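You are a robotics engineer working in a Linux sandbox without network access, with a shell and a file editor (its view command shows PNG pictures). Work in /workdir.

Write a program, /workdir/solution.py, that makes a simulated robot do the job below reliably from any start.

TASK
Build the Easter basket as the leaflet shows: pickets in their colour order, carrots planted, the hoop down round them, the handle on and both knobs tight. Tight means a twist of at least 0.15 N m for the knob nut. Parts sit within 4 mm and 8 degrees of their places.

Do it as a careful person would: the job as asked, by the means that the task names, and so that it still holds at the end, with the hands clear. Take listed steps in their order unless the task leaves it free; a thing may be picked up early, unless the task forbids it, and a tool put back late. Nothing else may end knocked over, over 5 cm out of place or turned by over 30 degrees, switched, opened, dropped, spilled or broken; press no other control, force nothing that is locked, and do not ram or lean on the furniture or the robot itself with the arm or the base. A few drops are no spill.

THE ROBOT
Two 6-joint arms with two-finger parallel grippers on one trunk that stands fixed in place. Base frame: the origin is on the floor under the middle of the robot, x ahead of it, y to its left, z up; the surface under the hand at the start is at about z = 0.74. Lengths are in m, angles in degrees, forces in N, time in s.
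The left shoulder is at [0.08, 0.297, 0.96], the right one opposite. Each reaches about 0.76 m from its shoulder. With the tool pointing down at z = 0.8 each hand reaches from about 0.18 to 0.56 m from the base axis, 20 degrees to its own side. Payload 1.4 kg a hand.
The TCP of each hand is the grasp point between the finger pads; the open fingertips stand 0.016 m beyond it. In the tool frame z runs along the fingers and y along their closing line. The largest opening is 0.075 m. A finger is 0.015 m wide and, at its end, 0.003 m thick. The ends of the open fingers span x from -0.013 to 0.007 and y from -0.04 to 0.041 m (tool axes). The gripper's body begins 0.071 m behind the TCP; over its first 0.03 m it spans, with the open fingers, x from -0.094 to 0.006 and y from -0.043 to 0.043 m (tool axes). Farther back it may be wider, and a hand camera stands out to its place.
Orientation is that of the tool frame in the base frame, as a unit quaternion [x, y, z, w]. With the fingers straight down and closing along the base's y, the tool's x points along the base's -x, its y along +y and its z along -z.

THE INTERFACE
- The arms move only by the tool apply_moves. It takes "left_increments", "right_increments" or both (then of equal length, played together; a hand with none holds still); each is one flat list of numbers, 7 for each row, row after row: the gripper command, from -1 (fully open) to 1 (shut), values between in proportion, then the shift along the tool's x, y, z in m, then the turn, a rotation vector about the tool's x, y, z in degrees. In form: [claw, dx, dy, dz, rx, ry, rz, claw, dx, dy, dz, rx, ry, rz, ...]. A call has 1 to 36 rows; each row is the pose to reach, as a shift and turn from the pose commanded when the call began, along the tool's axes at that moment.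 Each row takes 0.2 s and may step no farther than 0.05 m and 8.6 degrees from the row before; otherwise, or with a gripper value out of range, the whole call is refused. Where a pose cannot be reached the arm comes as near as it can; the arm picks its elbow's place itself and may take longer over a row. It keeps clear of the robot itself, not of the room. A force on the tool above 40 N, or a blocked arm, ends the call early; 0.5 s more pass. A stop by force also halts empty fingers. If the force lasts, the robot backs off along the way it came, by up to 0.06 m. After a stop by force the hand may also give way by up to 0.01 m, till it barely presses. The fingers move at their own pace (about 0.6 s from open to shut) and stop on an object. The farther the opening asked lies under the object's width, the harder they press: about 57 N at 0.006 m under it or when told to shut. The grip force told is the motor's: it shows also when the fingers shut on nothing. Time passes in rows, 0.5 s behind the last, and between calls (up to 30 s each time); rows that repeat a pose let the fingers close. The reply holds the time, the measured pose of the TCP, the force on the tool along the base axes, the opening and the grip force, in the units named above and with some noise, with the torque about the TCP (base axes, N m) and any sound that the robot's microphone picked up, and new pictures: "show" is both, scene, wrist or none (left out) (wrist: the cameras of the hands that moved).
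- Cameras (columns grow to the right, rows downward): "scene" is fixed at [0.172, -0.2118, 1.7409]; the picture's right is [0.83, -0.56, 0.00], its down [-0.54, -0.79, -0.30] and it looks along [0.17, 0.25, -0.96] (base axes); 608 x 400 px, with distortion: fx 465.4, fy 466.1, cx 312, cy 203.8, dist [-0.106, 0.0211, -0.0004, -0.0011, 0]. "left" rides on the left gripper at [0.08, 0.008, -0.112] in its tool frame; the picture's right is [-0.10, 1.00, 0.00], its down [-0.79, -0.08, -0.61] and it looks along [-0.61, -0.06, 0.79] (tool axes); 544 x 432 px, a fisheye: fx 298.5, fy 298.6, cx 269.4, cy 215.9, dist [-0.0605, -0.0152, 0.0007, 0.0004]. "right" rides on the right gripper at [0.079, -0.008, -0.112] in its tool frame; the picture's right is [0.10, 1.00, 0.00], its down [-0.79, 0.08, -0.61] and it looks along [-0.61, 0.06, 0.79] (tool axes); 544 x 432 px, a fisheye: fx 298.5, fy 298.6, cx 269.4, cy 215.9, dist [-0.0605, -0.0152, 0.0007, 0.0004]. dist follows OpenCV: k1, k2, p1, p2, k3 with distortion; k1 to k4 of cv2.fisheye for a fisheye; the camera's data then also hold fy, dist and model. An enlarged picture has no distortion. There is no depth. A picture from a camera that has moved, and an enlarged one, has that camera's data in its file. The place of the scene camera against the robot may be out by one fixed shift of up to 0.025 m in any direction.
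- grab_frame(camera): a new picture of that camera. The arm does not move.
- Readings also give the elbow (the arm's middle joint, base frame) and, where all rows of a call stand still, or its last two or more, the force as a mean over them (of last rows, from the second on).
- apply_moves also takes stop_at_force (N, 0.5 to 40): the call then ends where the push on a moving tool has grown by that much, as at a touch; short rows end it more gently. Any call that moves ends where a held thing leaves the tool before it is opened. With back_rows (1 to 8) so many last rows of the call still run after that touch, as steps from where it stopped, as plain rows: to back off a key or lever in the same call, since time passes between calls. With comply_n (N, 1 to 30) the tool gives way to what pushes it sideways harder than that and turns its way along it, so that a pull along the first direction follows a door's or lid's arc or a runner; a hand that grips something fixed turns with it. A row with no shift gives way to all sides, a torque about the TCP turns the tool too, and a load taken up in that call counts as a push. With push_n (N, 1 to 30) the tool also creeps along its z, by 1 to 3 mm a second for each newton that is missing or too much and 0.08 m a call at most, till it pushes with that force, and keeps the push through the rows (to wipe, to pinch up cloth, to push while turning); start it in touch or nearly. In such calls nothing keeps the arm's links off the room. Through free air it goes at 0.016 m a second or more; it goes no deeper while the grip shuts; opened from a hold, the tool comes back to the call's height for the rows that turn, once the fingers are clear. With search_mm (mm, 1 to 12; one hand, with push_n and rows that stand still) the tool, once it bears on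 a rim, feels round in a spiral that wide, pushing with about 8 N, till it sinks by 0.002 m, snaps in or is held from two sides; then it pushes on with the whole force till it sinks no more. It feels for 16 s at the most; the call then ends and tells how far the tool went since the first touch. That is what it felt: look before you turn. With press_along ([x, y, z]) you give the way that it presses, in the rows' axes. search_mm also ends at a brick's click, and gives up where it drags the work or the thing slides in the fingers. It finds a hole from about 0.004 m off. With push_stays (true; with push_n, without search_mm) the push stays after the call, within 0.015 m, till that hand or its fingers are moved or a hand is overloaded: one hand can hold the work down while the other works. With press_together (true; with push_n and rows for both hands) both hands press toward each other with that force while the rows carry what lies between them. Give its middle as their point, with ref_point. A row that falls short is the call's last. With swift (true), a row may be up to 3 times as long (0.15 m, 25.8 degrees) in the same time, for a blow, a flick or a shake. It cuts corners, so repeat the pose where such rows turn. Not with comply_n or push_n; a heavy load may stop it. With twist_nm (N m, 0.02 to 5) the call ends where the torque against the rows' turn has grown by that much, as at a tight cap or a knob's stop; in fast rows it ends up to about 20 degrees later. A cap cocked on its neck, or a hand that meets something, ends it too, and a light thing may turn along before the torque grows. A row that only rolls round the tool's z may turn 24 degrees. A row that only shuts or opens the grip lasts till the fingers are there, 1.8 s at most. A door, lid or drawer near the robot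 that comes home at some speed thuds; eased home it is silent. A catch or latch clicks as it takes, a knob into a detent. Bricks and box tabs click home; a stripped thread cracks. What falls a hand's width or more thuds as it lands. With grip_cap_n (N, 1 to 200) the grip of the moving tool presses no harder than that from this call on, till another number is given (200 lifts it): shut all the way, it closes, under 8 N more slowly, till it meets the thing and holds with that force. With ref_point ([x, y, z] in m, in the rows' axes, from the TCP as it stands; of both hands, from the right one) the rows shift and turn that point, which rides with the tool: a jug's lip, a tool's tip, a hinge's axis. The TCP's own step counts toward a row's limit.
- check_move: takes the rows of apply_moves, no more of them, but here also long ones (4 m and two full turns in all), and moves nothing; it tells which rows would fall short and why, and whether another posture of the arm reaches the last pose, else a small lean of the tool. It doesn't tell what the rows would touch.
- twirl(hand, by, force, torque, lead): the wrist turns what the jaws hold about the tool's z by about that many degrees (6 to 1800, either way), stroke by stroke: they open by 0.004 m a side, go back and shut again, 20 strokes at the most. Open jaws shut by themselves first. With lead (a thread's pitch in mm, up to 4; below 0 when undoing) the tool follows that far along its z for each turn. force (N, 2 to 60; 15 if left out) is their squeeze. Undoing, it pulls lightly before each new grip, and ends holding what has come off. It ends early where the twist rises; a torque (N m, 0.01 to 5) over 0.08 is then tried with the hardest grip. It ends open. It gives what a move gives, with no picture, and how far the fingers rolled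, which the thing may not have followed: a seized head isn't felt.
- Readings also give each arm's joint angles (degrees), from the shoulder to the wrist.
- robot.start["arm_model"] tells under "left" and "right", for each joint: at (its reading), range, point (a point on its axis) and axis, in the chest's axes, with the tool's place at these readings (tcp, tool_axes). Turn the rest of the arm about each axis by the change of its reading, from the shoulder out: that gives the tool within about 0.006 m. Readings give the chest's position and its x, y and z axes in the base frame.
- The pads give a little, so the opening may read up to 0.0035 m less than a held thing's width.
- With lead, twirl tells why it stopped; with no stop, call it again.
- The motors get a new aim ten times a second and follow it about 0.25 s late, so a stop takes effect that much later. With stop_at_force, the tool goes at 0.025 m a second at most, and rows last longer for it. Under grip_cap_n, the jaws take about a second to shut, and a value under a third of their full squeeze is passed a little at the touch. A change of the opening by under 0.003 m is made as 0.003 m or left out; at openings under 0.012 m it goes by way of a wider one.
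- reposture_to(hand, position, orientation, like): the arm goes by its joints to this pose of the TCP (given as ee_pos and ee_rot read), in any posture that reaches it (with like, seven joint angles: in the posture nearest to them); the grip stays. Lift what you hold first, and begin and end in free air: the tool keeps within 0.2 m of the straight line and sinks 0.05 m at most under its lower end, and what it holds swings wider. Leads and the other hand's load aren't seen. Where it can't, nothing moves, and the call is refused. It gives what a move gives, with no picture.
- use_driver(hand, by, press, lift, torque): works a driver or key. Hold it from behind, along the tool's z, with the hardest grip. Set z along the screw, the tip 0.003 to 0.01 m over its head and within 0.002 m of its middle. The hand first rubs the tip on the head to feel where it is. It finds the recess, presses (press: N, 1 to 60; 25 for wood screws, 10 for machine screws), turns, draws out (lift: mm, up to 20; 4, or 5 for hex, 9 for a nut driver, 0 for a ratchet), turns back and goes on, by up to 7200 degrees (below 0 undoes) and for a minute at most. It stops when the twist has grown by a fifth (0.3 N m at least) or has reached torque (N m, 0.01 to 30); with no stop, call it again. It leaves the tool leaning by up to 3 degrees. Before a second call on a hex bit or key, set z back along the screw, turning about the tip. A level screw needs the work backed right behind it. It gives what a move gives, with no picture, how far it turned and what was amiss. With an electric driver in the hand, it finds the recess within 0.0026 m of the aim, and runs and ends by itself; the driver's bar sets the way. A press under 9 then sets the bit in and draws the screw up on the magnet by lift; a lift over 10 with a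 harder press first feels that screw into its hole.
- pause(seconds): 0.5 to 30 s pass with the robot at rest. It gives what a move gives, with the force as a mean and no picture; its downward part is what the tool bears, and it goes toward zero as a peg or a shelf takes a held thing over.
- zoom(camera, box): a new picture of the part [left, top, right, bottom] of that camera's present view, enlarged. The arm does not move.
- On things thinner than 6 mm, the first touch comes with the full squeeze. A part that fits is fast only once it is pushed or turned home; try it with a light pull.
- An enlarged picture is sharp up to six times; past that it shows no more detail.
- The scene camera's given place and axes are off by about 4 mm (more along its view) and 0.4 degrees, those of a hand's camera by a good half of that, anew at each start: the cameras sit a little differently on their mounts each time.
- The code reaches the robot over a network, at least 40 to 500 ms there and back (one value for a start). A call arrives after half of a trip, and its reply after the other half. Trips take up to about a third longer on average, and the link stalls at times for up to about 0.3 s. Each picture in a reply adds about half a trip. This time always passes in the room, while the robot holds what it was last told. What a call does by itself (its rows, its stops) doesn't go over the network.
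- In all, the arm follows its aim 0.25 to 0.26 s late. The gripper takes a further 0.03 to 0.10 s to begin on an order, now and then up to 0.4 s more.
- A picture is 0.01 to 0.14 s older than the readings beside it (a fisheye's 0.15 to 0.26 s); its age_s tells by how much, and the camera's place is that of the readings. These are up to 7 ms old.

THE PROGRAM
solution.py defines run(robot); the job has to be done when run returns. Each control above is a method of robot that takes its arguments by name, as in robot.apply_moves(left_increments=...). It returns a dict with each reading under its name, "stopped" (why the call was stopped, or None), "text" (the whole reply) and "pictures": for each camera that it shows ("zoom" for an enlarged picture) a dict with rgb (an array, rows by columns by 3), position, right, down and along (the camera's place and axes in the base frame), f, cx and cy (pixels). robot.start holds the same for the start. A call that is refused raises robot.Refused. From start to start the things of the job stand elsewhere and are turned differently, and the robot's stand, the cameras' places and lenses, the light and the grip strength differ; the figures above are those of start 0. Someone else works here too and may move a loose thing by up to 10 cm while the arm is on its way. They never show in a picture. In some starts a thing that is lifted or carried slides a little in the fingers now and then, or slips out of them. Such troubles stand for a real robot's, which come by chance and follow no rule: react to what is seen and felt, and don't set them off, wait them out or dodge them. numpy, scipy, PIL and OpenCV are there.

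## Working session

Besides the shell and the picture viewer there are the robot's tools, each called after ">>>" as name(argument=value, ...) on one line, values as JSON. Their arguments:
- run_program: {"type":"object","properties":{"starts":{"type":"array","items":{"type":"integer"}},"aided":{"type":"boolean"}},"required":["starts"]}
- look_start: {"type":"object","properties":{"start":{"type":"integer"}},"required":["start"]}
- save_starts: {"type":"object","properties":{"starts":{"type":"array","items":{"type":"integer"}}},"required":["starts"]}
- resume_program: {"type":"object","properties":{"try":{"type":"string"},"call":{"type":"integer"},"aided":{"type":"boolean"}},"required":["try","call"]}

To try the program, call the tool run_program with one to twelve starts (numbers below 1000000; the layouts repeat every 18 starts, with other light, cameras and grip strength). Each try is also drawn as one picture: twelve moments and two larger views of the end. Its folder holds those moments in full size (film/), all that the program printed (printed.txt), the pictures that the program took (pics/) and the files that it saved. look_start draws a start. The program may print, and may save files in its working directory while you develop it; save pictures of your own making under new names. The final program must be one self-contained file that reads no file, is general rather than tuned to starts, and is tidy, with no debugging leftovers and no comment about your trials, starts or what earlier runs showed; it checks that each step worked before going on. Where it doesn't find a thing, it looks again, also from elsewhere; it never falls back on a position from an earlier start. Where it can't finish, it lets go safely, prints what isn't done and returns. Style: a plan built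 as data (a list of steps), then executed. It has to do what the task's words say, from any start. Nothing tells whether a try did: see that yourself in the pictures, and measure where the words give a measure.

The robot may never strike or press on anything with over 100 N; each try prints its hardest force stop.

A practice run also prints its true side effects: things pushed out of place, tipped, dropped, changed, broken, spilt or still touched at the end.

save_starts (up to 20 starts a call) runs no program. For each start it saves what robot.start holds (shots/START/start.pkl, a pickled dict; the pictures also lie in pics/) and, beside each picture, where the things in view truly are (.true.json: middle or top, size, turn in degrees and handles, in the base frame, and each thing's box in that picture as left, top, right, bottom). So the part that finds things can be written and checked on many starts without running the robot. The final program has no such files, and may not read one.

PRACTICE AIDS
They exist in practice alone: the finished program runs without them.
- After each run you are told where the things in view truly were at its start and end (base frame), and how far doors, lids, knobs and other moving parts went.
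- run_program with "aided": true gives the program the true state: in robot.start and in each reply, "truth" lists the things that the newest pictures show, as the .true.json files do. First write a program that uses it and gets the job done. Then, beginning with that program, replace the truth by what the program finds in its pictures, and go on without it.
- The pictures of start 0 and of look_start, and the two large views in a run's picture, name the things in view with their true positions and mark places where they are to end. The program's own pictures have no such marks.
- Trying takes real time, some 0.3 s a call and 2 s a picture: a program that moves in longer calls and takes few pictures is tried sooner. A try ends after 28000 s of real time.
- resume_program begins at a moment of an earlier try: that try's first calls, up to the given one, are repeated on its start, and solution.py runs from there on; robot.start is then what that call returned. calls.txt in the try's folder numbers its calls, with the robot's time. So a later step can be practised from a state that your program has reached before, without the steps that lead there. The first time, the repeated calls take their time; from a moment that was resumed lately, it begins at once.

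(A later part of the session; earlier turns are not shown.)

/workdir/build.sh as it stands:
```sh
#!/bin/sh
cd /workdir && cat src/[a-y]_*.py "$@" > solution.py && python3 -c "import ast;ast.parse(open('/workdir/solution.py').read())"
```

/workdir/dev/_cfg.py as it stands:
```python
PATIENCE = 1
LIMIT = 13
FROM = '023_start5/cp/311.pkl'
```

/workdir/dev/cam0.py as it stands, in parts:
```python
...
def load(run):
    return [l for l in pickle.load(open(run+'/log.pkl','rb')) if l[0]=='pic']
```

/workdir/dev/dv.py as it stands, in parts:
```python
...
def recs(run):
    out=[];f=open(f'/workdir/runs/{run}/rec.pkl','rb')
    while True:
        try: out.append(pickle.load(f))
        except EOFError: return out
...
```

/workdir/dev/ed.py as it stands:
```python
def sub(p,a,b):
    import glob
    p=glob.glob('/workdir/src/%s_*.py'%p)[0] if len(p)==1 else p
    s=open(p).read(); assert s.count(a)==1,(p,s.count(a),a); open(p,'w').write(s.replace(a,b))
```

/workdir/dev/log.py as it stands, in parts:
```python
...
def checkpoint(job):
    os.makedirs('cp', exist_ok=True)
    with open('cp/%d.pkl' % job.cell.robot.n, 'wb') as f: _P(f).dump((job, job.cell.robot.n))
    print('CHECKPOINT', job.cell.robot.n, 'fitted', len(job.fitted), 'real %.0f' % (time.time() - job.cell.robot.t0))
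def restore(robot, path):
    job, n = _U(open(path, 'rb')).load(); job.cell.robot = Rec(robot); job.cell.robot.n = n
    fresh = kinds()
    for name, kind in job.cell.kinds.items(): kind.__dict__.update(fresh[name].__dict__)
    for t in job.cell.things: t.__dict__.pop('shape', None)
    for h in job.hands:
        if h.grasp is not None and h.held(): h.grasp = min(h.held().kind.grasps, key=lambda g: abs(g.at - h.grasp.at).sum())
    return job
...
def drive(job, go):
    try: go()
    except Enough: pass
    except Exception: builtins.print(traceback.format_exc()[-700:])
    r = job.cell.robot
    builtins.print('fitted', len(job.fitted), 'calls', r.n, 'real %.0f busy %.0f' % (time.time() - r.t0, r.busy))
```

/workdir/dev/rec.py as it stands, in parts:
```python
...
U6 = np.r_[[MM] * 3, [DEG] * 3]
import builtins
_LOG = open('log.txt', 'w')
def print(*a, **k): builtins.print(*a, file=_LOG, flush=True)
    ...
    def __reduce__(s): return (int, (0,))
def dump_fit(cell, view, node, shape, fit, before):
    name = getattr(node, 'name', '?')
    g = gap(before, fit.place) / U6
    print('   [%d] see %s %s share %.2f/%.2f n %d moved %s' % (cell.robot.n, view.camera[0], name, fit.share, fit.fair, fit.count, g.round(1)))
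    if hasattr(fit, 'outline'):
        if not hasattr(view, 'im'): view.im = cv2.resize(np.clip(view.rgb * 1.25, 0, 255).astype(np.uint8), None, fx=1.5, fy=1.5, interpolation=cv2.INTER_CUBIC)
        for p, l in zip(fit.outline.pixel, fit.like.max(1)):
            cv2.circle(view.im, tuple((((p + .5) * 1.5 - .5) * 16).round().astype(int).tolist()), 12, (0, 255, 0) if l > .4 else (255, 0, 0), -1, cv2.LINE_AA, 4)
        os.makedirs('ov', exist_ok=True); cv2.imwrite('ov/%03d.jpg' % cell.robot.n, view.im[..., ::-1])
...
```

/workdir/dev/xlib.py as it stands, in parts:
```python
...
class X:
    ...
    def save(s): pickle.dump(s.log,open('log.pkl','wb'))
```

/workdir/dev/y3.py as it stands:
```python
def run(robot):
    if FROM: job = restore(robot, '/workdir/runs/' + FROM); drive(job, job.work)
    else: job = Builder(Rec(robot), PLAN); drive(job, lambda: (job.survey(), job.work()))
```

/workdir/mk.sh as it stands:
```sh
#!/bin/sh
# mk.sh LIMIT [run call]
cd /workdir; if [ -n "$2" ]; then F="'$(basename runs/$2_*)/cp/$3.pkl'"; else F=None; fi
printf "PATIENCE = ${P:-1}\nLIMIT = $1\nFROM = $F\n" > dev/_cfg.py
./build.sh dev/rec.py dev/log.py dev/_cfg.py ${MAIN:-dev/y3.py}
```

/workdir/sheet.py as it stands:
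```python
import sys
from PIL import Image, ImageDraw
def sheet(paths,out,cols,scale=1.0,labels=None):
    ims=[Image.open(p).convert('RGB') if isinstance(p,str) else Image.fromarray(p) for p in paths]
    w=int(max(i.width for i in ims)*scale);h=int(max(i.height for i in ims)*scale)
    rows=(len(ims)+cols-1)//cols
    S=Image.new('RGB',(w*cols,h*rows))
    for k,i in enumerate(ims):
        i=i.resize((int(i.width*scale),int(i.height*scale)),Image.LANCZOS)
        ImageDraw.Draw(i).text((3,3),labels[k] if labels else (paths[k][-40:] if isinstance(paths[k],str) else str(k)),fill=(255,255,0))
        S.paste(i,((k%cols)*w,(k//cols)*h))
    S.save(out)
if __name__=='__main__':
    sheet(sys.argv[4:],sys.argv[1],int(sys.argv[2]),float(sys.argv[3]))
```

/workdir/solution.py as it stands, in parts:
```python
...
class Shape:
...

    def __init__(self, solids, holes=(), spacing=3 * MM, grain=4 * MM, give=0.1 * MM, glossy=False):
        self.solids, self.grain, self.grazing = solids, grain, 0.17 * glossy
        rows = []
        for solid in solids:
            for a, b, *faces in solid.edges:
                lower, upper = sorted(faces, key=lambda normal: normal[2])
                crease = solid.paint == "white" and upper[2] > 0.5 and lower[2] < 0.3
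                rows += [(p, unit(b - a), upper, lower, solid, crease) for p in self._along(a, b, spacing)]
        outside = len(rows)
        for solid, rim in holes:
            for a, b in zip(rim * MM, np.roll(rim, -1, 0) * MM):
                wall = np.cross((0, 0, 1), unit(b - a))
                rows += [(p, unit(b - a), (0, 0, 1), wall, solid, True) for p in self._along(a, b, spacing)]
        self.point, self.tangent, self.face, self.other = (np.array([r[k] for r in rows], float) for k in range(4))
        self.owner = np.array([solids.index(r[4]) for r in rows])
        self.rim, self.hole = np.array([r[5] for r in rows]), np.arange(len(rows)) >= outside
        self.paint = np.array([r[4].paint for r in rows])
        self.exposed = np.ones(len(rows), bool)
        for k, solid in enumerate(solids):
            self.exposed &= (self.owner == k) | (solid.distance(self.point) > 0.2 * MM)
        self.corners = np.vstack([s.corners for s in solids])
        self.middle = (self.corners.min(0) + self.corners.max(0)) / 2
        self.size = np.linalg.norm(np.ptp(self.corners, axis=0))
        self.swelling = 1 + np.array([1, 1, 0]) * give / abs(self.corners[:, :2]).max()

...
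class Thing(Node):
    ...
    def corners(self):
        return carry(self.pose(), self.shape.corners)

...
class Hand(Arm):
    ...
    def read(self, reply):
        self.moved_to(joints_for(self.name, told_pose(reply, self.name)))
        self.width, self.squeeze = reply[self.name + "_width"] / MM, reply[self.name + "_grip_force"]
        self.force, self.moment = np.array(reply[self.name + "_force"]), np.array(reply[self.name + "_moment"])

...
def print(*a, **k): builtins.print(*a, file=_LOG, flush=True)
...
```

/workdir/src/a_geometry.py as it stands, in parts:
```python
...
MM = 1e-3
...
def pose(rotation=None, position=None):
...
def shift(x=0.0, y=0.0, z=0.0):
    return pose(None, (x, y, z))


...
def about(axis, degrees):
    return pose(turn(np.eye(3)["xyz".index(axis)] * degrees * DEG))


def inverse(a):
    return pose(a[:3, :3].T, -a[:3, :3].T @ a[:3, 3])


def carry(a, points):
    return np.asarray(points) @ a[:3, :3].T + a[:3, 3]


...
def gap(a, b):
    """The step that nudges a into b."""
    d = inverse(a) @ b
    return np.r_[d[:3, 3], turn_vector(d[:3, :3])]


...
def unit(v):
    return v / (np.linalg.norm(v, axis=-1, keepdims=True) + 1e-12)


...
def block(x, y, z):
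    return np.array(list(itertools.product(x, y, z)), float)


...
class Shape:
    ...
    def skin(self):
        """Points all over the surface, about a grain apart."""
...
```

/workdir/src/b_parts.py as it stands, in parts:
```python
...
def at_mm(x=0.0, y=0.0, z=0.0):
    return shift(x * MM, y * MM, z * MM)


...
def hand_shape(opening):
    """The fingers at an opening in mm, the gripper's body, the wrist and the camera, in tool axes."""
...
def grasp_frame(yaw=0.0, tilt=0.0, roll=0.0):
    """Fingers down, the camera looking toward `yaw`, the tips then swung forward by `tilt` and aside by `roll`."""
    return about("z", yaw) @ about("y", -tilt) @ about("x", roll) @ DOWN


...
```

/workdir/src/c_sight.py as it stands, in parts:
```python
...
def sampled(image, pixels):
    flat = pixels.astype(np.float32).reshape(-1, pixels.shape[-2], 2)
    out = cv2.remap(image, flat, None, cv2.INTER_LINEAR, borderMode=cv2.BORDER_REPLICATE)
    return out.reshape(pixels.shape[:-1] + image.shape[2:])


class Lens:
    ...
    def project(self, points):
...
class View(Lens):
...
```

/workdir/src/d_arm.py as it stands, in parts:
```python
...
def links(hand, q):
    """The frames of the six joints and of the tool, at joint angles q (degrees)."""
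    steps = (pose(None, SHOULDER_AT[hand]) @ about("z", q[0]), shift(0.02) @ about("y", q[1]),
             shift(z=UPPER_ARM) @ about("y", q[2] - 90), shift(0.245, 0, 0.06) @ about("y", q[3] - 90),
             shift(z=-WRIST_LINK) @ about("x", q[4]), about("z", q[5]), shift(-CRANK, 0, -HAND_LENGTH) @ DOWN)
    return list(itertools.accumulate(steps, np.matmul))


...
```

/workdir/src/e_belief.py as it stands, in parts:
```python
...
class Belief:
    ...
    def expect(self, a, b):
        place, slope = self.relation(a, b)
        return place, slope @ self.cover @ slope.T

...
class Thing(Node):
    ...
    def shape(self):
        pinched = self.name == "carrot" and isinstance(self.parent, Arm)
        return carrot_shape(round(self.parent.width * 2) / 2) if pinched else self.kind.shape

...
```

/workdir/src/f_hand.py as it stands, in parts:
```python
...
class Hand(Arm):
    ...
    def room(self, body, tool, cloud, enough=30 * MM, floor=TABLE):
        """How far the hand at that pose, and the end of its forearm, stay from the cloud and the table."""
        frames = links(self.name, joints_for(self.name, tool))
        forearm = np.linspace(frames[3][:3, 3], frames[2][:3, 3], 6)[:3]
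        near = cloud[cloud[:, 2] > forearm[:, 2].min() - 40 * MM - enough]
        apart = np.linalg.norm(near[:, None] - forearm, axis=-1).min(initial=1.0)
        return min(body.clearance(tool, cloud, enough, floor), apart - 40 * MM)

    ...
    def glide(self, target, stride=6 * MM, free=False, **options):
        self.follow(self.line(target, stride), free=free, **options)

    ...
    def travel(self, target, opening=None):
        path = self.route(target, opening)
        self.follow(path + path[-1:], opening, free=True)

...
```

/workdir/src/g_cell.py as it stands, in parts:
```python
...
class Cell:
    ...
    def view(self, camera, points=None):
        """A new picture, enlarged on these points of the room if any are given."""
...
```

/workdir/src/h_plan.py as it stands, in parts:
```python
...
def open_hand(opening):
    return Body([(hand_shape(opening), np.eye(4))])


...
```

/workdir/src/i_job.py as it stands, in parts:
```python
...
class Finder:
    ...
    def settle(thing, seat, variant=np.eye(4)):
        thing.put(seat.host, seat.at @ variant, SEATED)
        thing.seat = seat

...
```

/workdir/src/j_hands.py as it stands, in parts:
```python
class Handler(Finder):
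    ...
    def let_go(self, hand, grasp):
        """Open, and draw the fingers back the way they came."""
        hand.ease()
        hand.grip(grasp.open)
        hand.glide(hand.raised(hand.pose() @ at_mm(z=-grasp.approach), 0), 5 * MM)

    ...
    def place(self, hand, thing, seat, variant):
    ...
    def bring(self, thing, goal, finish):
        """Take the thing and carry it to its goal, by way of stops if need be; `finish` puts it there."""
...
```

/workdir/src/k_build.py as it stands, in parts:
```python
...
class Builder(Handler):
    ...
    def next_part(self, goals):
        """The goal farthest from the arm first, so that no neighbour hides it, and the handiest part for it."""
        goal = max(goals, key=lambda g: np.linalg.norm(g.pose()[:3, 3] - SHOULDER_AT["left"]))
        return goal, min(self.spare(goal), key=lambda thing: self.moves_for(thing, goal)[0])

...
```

View /workdir/v/a.png

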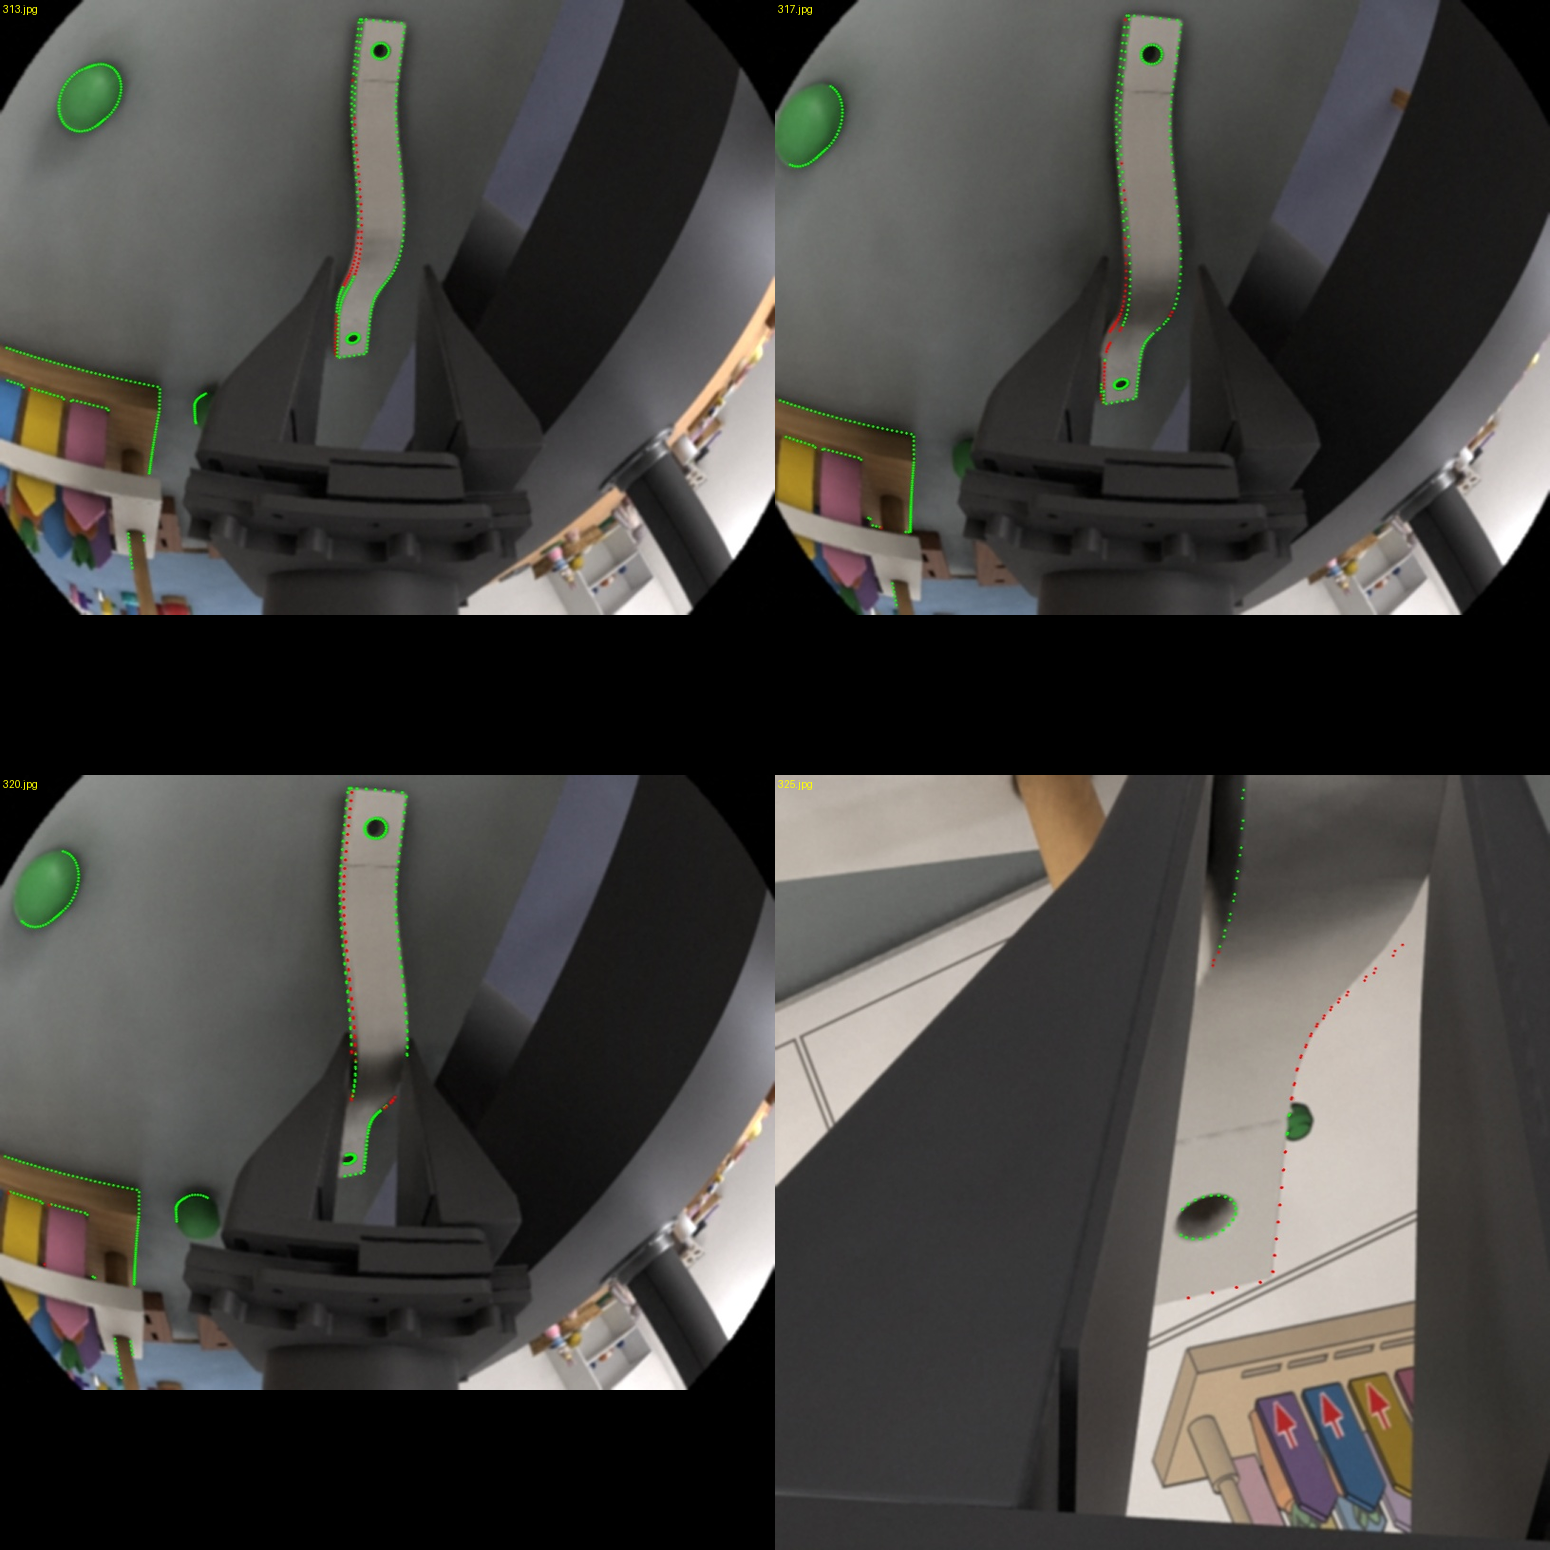

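```bash
cd /workdir && cat > dev/replay.py <<'E'
"""replay.py NNN [until]: run solution.py on the recorded replies of that run (in /tmp/rp)"""
import sys,glob,pickle,os,shutil
d=glob.glob(f'/workdir/runs/{sys.argv[1]}_*')[0]; f=open(d+'/rec.pkl','rb'); until=int(sys.argv[2]) if len(sys.argv)>2 else 10**9
w='/tmp/rp/'+os.path.basename(d); shutil.rmtree(w,ignore_errors=True); os.makedirs(w); os.chdir(w)
G={'__name__':'sol'}; exec(compile(open('/workdir/solution.py').read(),'solution.py','exec'),G)
import types; m=types.ModuleType('sol'); m.__dict__.update(G); sys.modules['sol']=m
class R:
    class Refused(Exception): pass
    start=pickle.load(f)[2]; n=0
    def __getattr__(s,name):
        def call(**kw):
            s.n+=1
            try: m,k,r=pickle.load(f)
            except EOFError: raise G['Enough']
            if m!=name or s.n>until: print('diverged at',s.n,name,m); raise G['Enough']
            return r
        return call
G['checkpoint']=lambda job:None
os.system=None
G['run'](R())
E
python3 - <<'E'
import sys; sys.path.insert(0,'dev')
from ed import sub
sub('a','''np.array([1, 1, 0]) * give / abs(self.corners[:, :2]).max()''','''np.array([1, 1, 0]) * give / abs(self.corners).max(0)''')
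E
for g in 0.1 0.3; do ./mk.sh 13 023 311; sed -i "s/give=0.1 \* MM/give=$g * MM/" solution.py; python3 dev/replay.py 024; grep "handle share\|glide z166" /tmp/rp/024_start5/log.txt | cut -c1-120; done
```

```text
fitted 12 calls 328 real 4 busy 0
   [313] see r handle share 0.83/0.83 n 268 moved [ 0.1 -1.7  0.9 -1.5 -0.1 -0.3]
   [313] see r handle share 0.84/0.84 n 268 moved [ 0.1 -1.7  1.  -1.7 -0.2 -0.2]
   [315] see r handle share 0.84/0.84 n 252 moved [-0.1  0.4  0.8 -0.5  0.1 -0.2]
   [315] see r handle share 0.84/0.84 n 252 moved [-0.1  0.4  0.7 -0.5  0.2 -0.3]
   [317] see r handle share 0.87/0.87 n 243 moved [-0.1 -0.3  0.5 -0.4  0.1 -0.2]
   [320] see r handle share 0.78/0.78 n 182 moved [ 0.2 -0.4  1.9 -1.1 -0.6  0.3]
   [320] see r handle share 0.78/0.78 n 182 moved [ 0.4 -0.1  2.9 -0.5 -1.2  0.5]
   [322] see r handle share 0.67/0.86 n 171 moved [ 0.2  0.1  0.4  0.2 -0.1  0.2]
   [322] see r handle share 0.66/0.86 n 171 moved [ 0.3  0.4  1.4  0.3 -0.6  0.4]
   [324] see r handle share 0.61/0.97 n 96 moved [-0.3 -0.3 -0.1  0.3  0.1  0. ]
   [324] see r handle share 0.59/0.95 n 94 moved [-0.3 -0.2  0.3  1.1  0.2  0.1]
   [325] see r handle share 0.56/0.94 n 58 moved [-0.1 -0.5  0.4  0.1  0.2  0.2]
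   [325] see r handle share 0.48/0.85 n 60 moved [-2.1 -1.6 -2.6 -1.4  1.3 -0.1]
[327] t520 r glide z166.6 err [-1.5 -0.1  8.9 -0.6 -0.6 -0. ] F [7.3 3.  4.4] M [-0.11  0.26  0.04] w 18.8 56.8
fitted 12 calls 328 real 4 busy 0
   [313] see r handle share 0.81/0.81 n 268 moved [-0.1 -1.8  0.4 -1.5 -0.1 -0.2]
   [313] see r handle share 0.81/0.81 n 268 moved [-0.1 -1.8  0.6 -1.7 -0.2 -0.2]
   [315] see r handle share 0.77/0.77 n 252 moved [-0.1  0.3  0.6 -0.4  0.2 -0.3]
   [315] see r handle share 0.78/0.78 n 250 moved [-0.1  0.4  0.6 -0.4  0.2 -0.4]
   [317] see r handle share 0.85/0.85 n 244 moved [-0.1 -0.3  0.5 -0.4  0.2 -0.2]
   [317] see r handle share 0.84/0.84 n 242 moved [-0.1 -0.3  0.4 -0.3  0.3 -0.3]
   [320] see r handle share 0.80/0.80 n 181 moved [-0.1 -0.7  0.8 -1.2 -0.1  0.1]
   [320] see r handle share 0.79/0.79 n 181 moved [ 0.1 -0.3  1.9 -0.4 -0.7  0.3]
   [322] see r handle share 0.65/0.83 n 171 moved [ 0.2  0.1  0.6  0.  -0.2  0.2]
   [322] see r handle share 0.66/0.86 n 172 moved [ 0.6  0.6  2.   0.4 -0.9  0.5]
   [324] see r handle share 0.60/0.98 n 95 moved [-0.2 -0.3 -0.   0.3  0.   0.1]
   [324] see r handle share 0.35/0.80 n 95 moved [-0.8 -1.6 -3.4  0.6 -0.3  0.5]
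   [325] see r handle share 0.56/0.96 n 58 moved [-0.2 -0.5  0.7  0.2  0.1  0.2]
   [325] see r handle share 0.57/0.96 n 59 moved [ 0.3 -0.4  1.2  0.3  0.1  0.2]
[327] t520 r glide z166.8 err [-1.8 -0.3  8.6 -0.9 -0.8 -0.1] F [7.3 3.  4.4] M [-0.11  0.26  0.04] w 18.8 56.8
```

```bash
cd /workdir && python3 - <<'E'
import sys; sys.path.insert(0,'dev')
from ed import sub
sub('g','''        parts += [carry(other.pose(), hand_shape(round(other.width)).skin) for other in self.hands.values() if other is not hand]
        return np.vstack(parts)
''','''        return np.vstack(parts + [other.skin() for other in self.hands.values() if other is not hand])
''')
sub('f','''    def slack(self, tools):''','''    def skin(self):
        """Points on the hand and round the forearm."""
        elbow, wrist = (frame[:3, 3] for frame in links(self.name, self.q)[2:4])
        forearm = np.linspace(elbow, wrist, 8)[:, None] + block((-1, 1), (-1, 1), (-1, 1)) * 25 * MM
        return np.vstack([carry(self.pose(), hand_shape(round(self.width)).skin), *forearm])

    def slack(self, tools):''')
sub('i','''    def look(self, hand, *things, marks=None):''','''    def call_witness(self, worker, marks):
        """Bring the idle hand to where its camera sees the marks from another side; None if there is no such place."""
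        hand = next(other for other in self.hands if other is not worker)
        middle, cloud, options = marks.mean(0), self.cell.cloud(hand), []
        first = unit((middle - self.cell.cameras[worker.name].pose()[:3, 3]) * (1, 1, 0))
        for yaw, dip, distance in itertools.product(range(0, 360, 15), (15, 25, 35, 45), (0.25, 0.3, 0.35, 0.42)):
            sight = (about("z", yaw) @ about("y", dip))[:3, 0]
            eye, frame = middle - distance * sight, grasp_frame(yaw, 68 - dip)
            tool = shift(*eye) @ frame @ shift(*-self.cell.mounts[hand.name][:3, 3])
            options.append((abs(sight @ first) + dip / 80 + 2 * distance, eye, tool))
        slack = hand.slack(np.array([tool for _, _, tool in options]))
        for _, eye, tool in sorted(itertools.compress(options, slack > 4), key=lambda option: option[0]):
            rays = np.linspace(marks + (eye - marks) * 0.12, eye, 30).reshape(-1, 3)
            if (hand.room(open_hand(75), tool, cloud, 50 * MM) > 45 * MM
                    and worker.room(open_hand(round(worker.width)), worker.pose(), rays) > 5 * MM):
                with contextlib.suppress(Trouble):
                    hand.travel(tool, 75)
                    return hand
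        return None

    def look(self, hand, *things, marks=None):''')
sub('a','import copy\n','import contextlib\nimport copy\n')
E
cat > dev/y4.py <<'E'
def exp(job, hand, thing, seat, variant):
    def tool(height, aside=(0, 0)):
        return at_mm(*aside, height) @ seat.pose() @ variant @ inverse(thing.at)
    def off(): return (gap(seat.pose() @ variant, thing.pose()) / U6).round(1)
    hand.travel(tool(seat.hover)); job.look(hand, seat.host, thing); level = seat.levels[0]
    marks = carry(at_mm(z=level) @ seat.pose(), np.array(seat.marks) * MM)
    w = job.call_witness(hand, marks); print('off', off())
    job.look(w, seat.host, thing); print('off', off())
    around = (marks[:, None] + block((-15, 15), (-15, 15), (-25, 50)) * MM).reshape(-1, 3)
    job.look(w, seat.host, thing, marks=around); print('off', off())
    hand.glide(tool(level + 13), 3 * MM)
    for m in marks: job.look(w, seat.host, thing, marks=m + block((-15, 15), (-15, 15), (-25, 25)) * MM); print('off', off())
    hand.glide(tool(level - 8), 4 * MM); hand.glide(tool(-3), 2 * MM); print('off', off())
    for m in marks: job.look(w, seat.host, thing, marks=m + block((-15, 15), (-15, 15), (-25, 25)) * MM); print('off', off())
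    job.settle(thing, seat, variant); job.let_go(hand, hand.grasp); job.look(w, seat.host, thing, marks=around); job.fitted[seat] = thing
    checkpoint(job)
    raise Enough
def run(robot):
    job = restore(robot, '/workdir/runs/' + FROM)
    goal, thing = job.next_part([g for g in job.seats[4] if g not in job.fitted])
    drive(job, lambda: job.bring(thing, goal, functools.partial(exp, job)))
E
MAIN=dev/y4.py ./mk.sh 13 023 311
```

```text
(no output)
```

>>> resume_program(try="023_start5", call=311)

```text
start 5: the program ran to its end; ended at 533 s after 25 calls; force stops 0; side effects: none; picture: runs/025_start5/film.png
truly, at the start (base frame, m): basket base middle [0.408, 0.045, 0.816], turned 169.0 degrees; pink picket middle [0.416, 0.228, 0.791], turned -91.0 degrees; yellow picket middle [0.371, 0.177, 0.791], turned -91.0 degrees; blue picket middle [0.328, 0.23, 0.791], turned -91.0 degrees; lilac picket middle [0.46, 0.228, 0.791], turned -91.0 degrees; lilac picket middle [0.415, 0.176, 0.791], turned -91.0 degrees; blue picket middle [0.372, 0.229, 0.791], turned -91.0 degrees; yellow picket middle [0.327, 0.178, 0.791], turned -91.0 degrees; pink picket middle [0.459, 0.176, 0.791], turned -91.0 degrees; felt carrot middle [0.256, 0.259, 0.798], turned -92.0 degrees; felt carrot middle [0.254, 0.203, 0.798], turned -92.0 degrees; felt carrot middle [0.253, 0.147, 0.798], turned -92.0 degrees; basket hoop middle [0.458, -0.19, 0.747], turned 99.0 degrees; basket handle middle [0.216, -0.117, 0.757], turned 104.0 degrees; knob nut middle [0.272, 0.023, 0.752], turned -2.0 degrees; knob nut middle [0.349, -0.157, 0.752], turned -155.0 degrees
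truly, at the end (base frame, m): basket base middle [0.409, 0.045, 0.816], turned 169.0 degrees; pink picket middle [0.355, 0.014, 0.791], turned -11.0 degrees; yellow picket middle [0.432, 0.084, 0.791], turned -11.0 degrees; blue picket middle [0.415, 0.0, 0.791], turned -11.0 degrees; lilac picket middle [0.445, -0.006, 0.791], turned -11.0 degrees; lilac picket middle [0.371, 0.096, 0.791], turned -12.0 degrees; blue picket middle [0.401, 0.09, 0.791], turned -11.0 degrees; yellow picket middle [0.385, 0.008, 0.791], turned -11.0 degrees; pink picket middle [0.462, 0.078, 0.791], turned -11.0 degrees; felt carrot middle [0.369, 0.052, 0.798], turned -176.0 degrees; felt carrot middle [0.408, 0.045, 0.798], turned 169.0 degrees; felt carrot middle [0.448, 0.038, 0.798], turned 4.0 degrees; basket hoop middle [0.409, 0.045, 0.811], turned -11.0 degrees; basket handle middle [0.408, 0.046, 0.892], turned -11.0 degrees; knob nut middle [0.272, 0.023, 0.752], turned -2.0 degrees; knob nut middle [0.349, -0.157, 0.752], turned -155.0 degrees
fitted 13 calls 336 real 67 busy 61
```

```bash
cd /workdir && cut -c1-150 runs/025_start5/log.txt | sed -n '/LOWER/,$p' | grep -v "nut\|rack"; ls runs/025_start5/ov
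```

```text
313.jpg
315.jpg
317.jpg
320.jpg
322.jpg
324.jpg
325.jpg
327.jpg
328.jpg
331.jpg
332.jpg
336.jpg
```

```bash
cd /workdir && cut -c1-150 runs/025_start5/log.txt | awk '/\[321\]/{p=1} p' | grep -v "nut\|rack"; cd runs/025_start5/ov; python3 ../../../sheet.py ../../../v/a.png 3 0.65 324.jpg 325.jpg 327.jpg 331.jpg 332.jpg 336.jpg
```

```text
[321] t515 r travel [0.415 0.041 0.944] err [-0.9 -0.3  0.2  0.2  0.2 -0.3] F [-5.2 -4.5 -2.6] M [0.04 0.   0.07] w 18.8 56.8
   [322] see r base share 1.00/1.00 n 15 moved [-2.7  0.7 -0.1  0.   0.4  0.1]
   [322] see r handle share 0.68/0.87 n 172 moved [0.2 0.1 0.4 0.2 0.  0. ]
   [322] see r handle share 0.67/0.87 n 172 moved [ 0.3  0.5  1.2  0.5 -0.3  0.1]
[323] t520 l travel [0.382 0.142 0.954] err [ 1.5  0.8  1.4 -0.3 -0.2 -0.1] F [2.8 0.4 1.1] M [0.03 0.04 0.01] w 74.8 0.1
off [-0.6  0.4 35.7  0.2  0.1 -0.1]
   [324] see l base share 0.90/0.93 n 176 moved [ 0.6  2.3 -1.6  0.3 -0.   0.4]
   [324] see l handle share 0.53/0.78 n 190 moved [-0.5 -0.7 -1.6  0.5 -0.1 -0. ]
   [324] see l handle share 0.52/0.76 n 221 moved [-0.7  1.2 -2.2  4.4  0.4  1.6]
off [-1.1  0.7 33.8  2.8  0.2  0.4]
   [325] see l base share 0.90/0.94 n 158 moved [ 0.5  0.   0.  -0.1 -0.2 -0. ]
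   [325] see l handle share 0.55/0.86 n 225 moved [-0.3  0.2  0.7  0.1  0.3 -0. ]
   [325] see l handle share 0.60/0.92 n 224 moved [-0.2 -0.3  1.1 -0.5  0.3 -0.7]
off [-1.4  0.8 34.6  2.8  0.4  0.3]
[326] t522 r glide z202.1 err [ 0.4  0.2 -1.4  0.2  0.2 -0.2] F [3.8 2.5 2.1] M [-0.08  0.06  0.06] w 18.8 57.1
   [327] see l base share 0.81/0.86 n 56 moved [ 0.   0.   0.1 -0.  -0.  -0. ]
   [327] see l base share 0.83/0.89 n 54 moved [-0.   3.5 -0.1 -0.  -0.   3.1]
   [327] see l handle share 0.88/0.98 n 91 moved [ 1.2  0.1  0.3 -0.5  0.1 -0. ]
off [ 0.7 -0.1 30.4 -0.3 -0.   0.2]
   [328] see l base share 0.79/0.91 n 60 moved [ 0.1 -0.1  0.1 -0.1  0.1  0. ]
   [328] see l base share 0.79/0.87 n 60 moved [ 1.4  0.7 -0.2 -0.1  0.2 -1.7]
   [328] see l handle share 0.55/0.89 n 51 moved [-0.2 -1.5  0.6 -0.3 -0.1 -0.1]
   [328] see l handle share 0.57/0.92 n 51 moved [-1.8  0.9  0.5  0.  -0.3  0.5]
off [-0.4 -0.1 30.8 -0.8 -0.2  0.4]
[329] t525 r glide z180.7 err [ 0.3 -0.   0.3  0.  -0.2 -0. ] F [3.1 0.9 1.7] M [-0.04  0.03  0.06] w 18.8 57.5
[330] t527 r glide z167.2 err [-0.8 -0.   6.2 -0.2  0.  -0.1] F [1.9 0.9 6.7] M [-0.14 -0.13 -0.02] w 18.8 57.2
off [ 0.8  0.1  3.2 -0.2  0.   0.1]
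   [331] see l base share 0.87/0.90 n 40 moved [ 0.1  0.2 -0.1 -0.  -0.  -0. ]
   [331] see l handle share 0.78/0.90 n 82 moved [ 0.2 -0.3  0.4 -0.2  0.  -0. ]
   [331] see l handle share 0.78/0.90 n 82 moved [ 0.2 -0.6  0.6 -0.3  0.  -0.3]
off [ 1.  -0.2  3.6 -0.3  0.   0.1]
   [332] see l base share 0.82/0.89 n 46 moved [-0.2  0.  -0.2 -0.1  0.2  0. ]
   [332] see l base share 0.82/0.88 n 46 moved [-0.7  0.6 -0.  -0.1  0.1  0.2]
   [332] see l handle share 0.66/0.91 n 71 moved [-0.  -0.4  0.3  0.2  0.1  0.1]
   [332] see l handle share 0.64/0.91 n 71 moved [-0.1  0.6  0.5  0.6 -0.   0.9]
off [ 1.  -0.5  4.  -0.2  0.2  0.2]
[334] t530 r grip 32  F [3.5 2.1 0.8] M [-0.03  0.04  0.02] w 31.9 0.0
[335] t532 r glide z206.7 err [-0.1 -0.9 -0.3  0.  -0.2 -0.1] F [-4.8 -3.5 -2.6] M [-0.01 -0.06 -0.09] w 31.9 0.1
   [336] see l base share 0.91/0.93 n 127 moved [ 0.3  0.2 -0.4  0.1 -0.1  0. ]
   [336] see l handle share 0.52/0.74 n 215 moved [0.6 0.6 3.6 1.9 0.3 0.8]
   [336] see l handle share 0.56/0.75 n 221 moved [ 1.  -0.7  4.1  2.4  0.1  0.4]
CHECKPOINT 336 fitted 13 real 67
```

View /workdir/v/a.png

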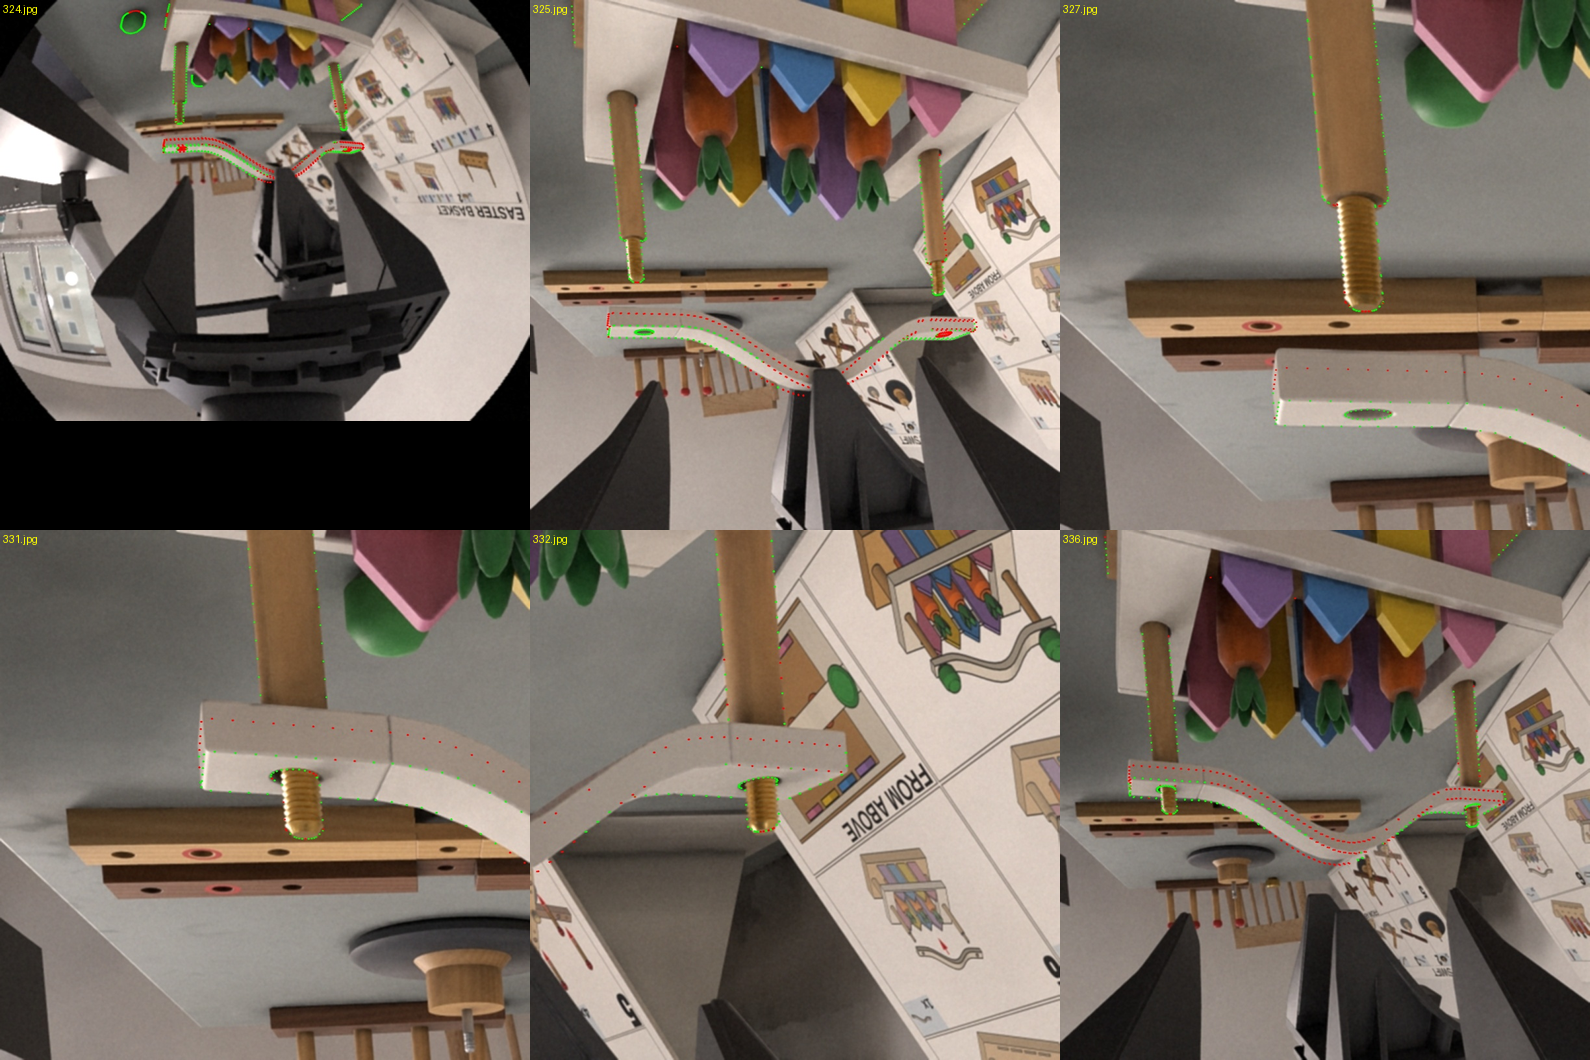

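```bash
cd /workdir && cat > dev/m1.py <<'E'
from dv import *
exec(open('dev/rec.py').read().replace("open('log.txt', 'w')","open('/dev/null','w')").split('def dump_fit')[0]); del print
class Enough(Exception): pass
class _U(pickle.Unpickler):
    def persistent_load(s, n): return None if n == 'Rec!' else globals()[n]
def load(run,n): return _U(open(glob.glob(f'/workdir/runs/{run}_*')[0]+f'/cp/{n}.pkl','rb')).load()[0]
def rectify(job,view,y,x0,x1,z0,z1,k=12,node=None):
    """picture resampled on the plane y of the base"""
    place=job.cell.belief.expect(job.cell.cameras[view.camera],node or job.base)[0]
    X,Z=np.meshgrid(np.arange(x0,x1,1/k),np.arange(z1,z0,-1/k))
    im=np.clip(sampled(view.rgb,view.project(carry(place,np.dstack([X,0*X+y,Z])*MM)))*1.3,0,255).astype(np.uint8).copy()
    for z in range(int(z0)//5*5+5,int(z1),5):
        for x in range(0,im.shape[1],10): im[int((z1-z)*k),x:x+2]=(255,0,0)
        cv2.putText(im,str(z),(0,int((z1-z)*k)),0,.4,(0,0,255),1)
    for x in range(int(x0)//10*10+10,int(x1),10):
        im[::5,int((x-x0)*k)]=(255,0,0); cv2.putText(im,str(x),(int((x-x0)*k),12),0,.4,(0,0,255),1)
    return im
E
cat > dev/m2.py <<'E'
exec(open('dev/m1.py').read())
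job=load('025',336); R=recs('025_start5'); V=lambda n:View('left',R[n-311][2]['pictures']['zoom'],job.cell.balance['left'])
print(job.cell.belief.expect(job.base,job.cell.cameras['left'])[0][:3,3])
s=np.sign(job.cell.belief.expect(job.base,job.cell.cameras['left'])[0][1,3])
a=rectify(job,V(336),9*s,-100,100,125,175,7)
b=[rectify(job,V(n),0,x-14,x+14,120,158,12) for n,x in ((327,78),(328,-78))]+[rectify(job,V(n),9*s,x-15,x+15,120,158,12) for n,x in ((331,78),(332,-78))]
b=np.hstack(b); w=max(a.shape[1],b.shape[1])
Image.fromarray(np.vstack([np.pad(i,((0,0),(0,w-i.shape[1]),(0,0))) for i in (a,b)])).save('v/a.png')
E
PYTHONPATH=dev python3 dev/m2.py
```

```text
Traceback (most recent call last):
  File "/workdir/dev/m2.py", line 1, in <module>
    exec(open('dev/m1.py').read())
    ~~~~^^^^^^^^^^^^^^^^^^^^^^^^^^
  File "<string>", line 1, in <module>
  File "/workdir/dev/dv.py", line 2, in <module>
    for f in sorted(glob.glob('/workdir/src/[a-y]_*.py')): exec(compile(open(f).read(),f,'exec'),globals())
                                                           ~~~~^^^^^^^^^^^^^^^^^^^^^^^^^^^^^^^^^^^^^^^^^^^^
  File "/workdir/src/a_geometry.py", line 7, in <module>
    import cv2
ModuleNotFoundError: No module named 'cv2'
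```

View /workdir/v/a.png

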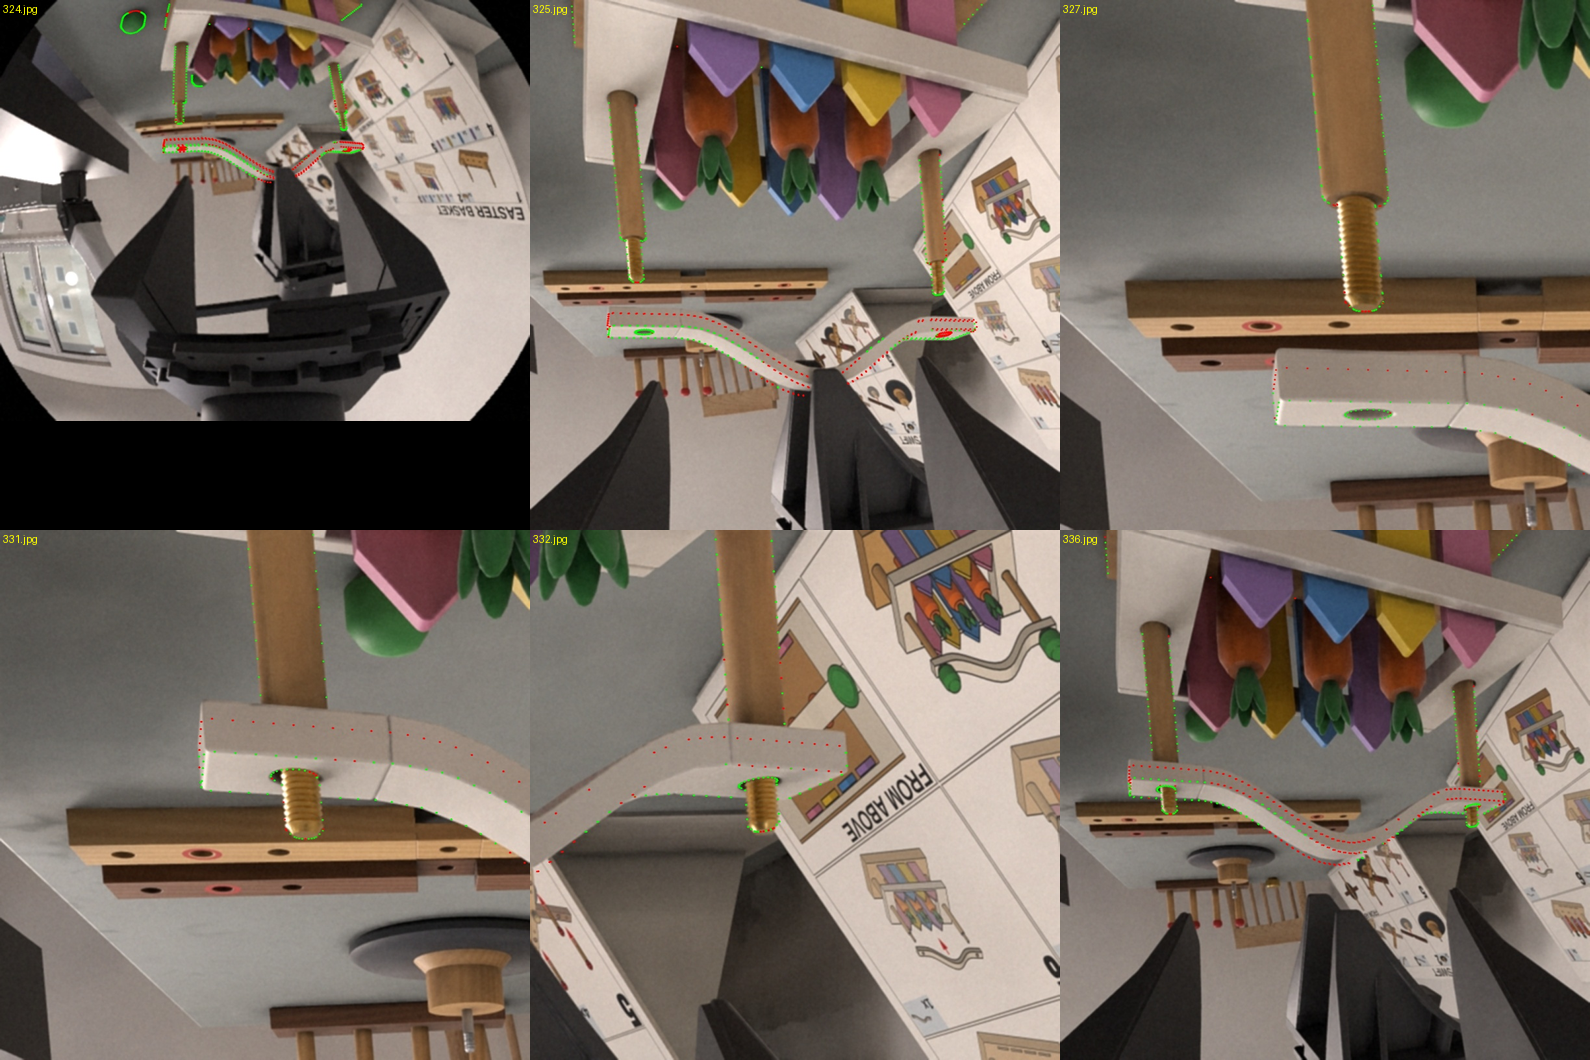

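```bash
cd /workdir && python3 dev/m2.py
```

```text
[-0.105  0.215  0.218]
```

View /workdir/v/a.png

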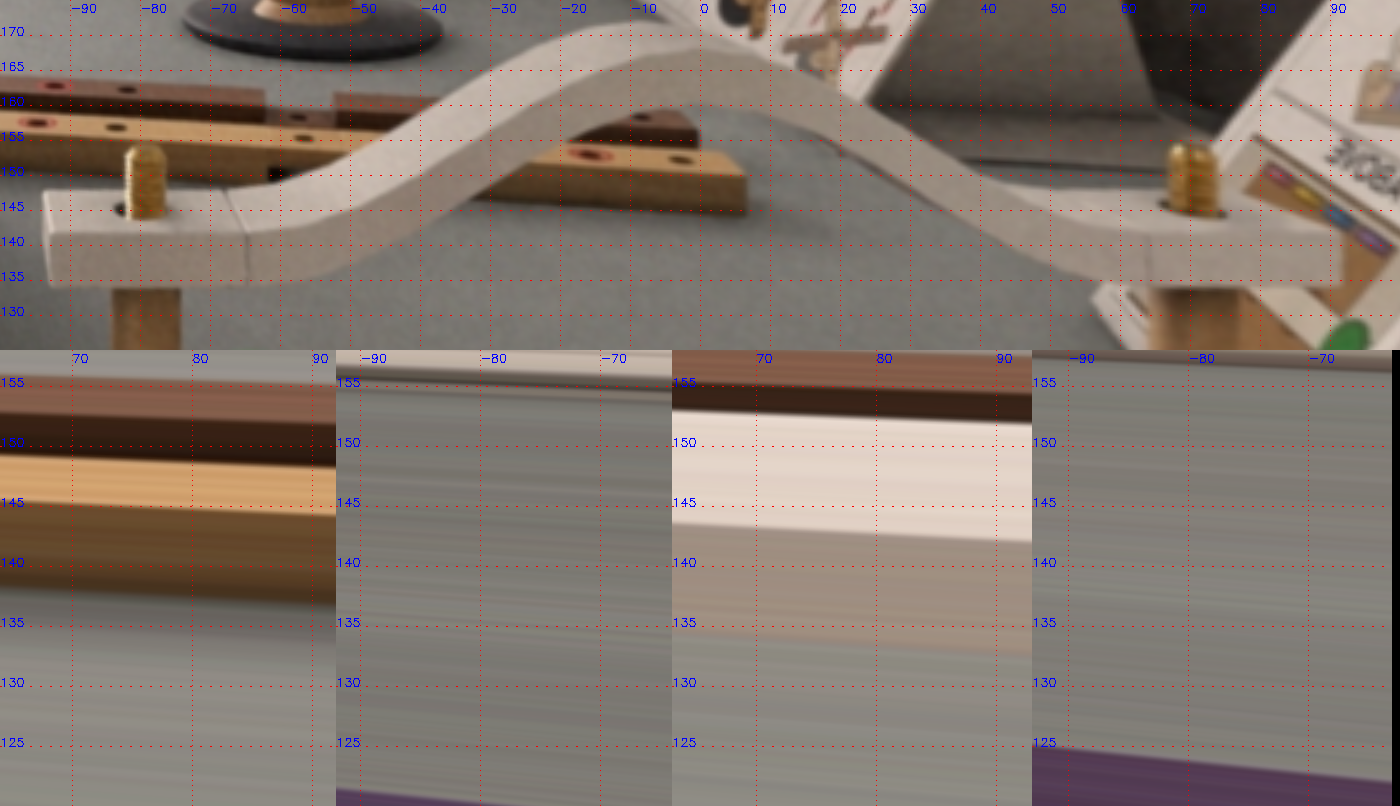

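```bash
cd /workdir && sed -i 's/((327,78),(328,-78))/((327,-78),(328,78))/; s/((331,78),(332,-78))/((331,-78),(332,78))/' dev/m2.py && python3 - <<'E'
s=open('/workdir/dev/m2.py').read()
s=s.replace("a=rectify(job,V(336),9*s,-100,100,125,175,7)","a=rectify(job,V(336),0,-100,100,50,100,7)")
open('/workdir/dev/m2.py','w').write(s)
E
python3 dev/m2.py
```

```text
[-0.105  0.215  0.218]
```

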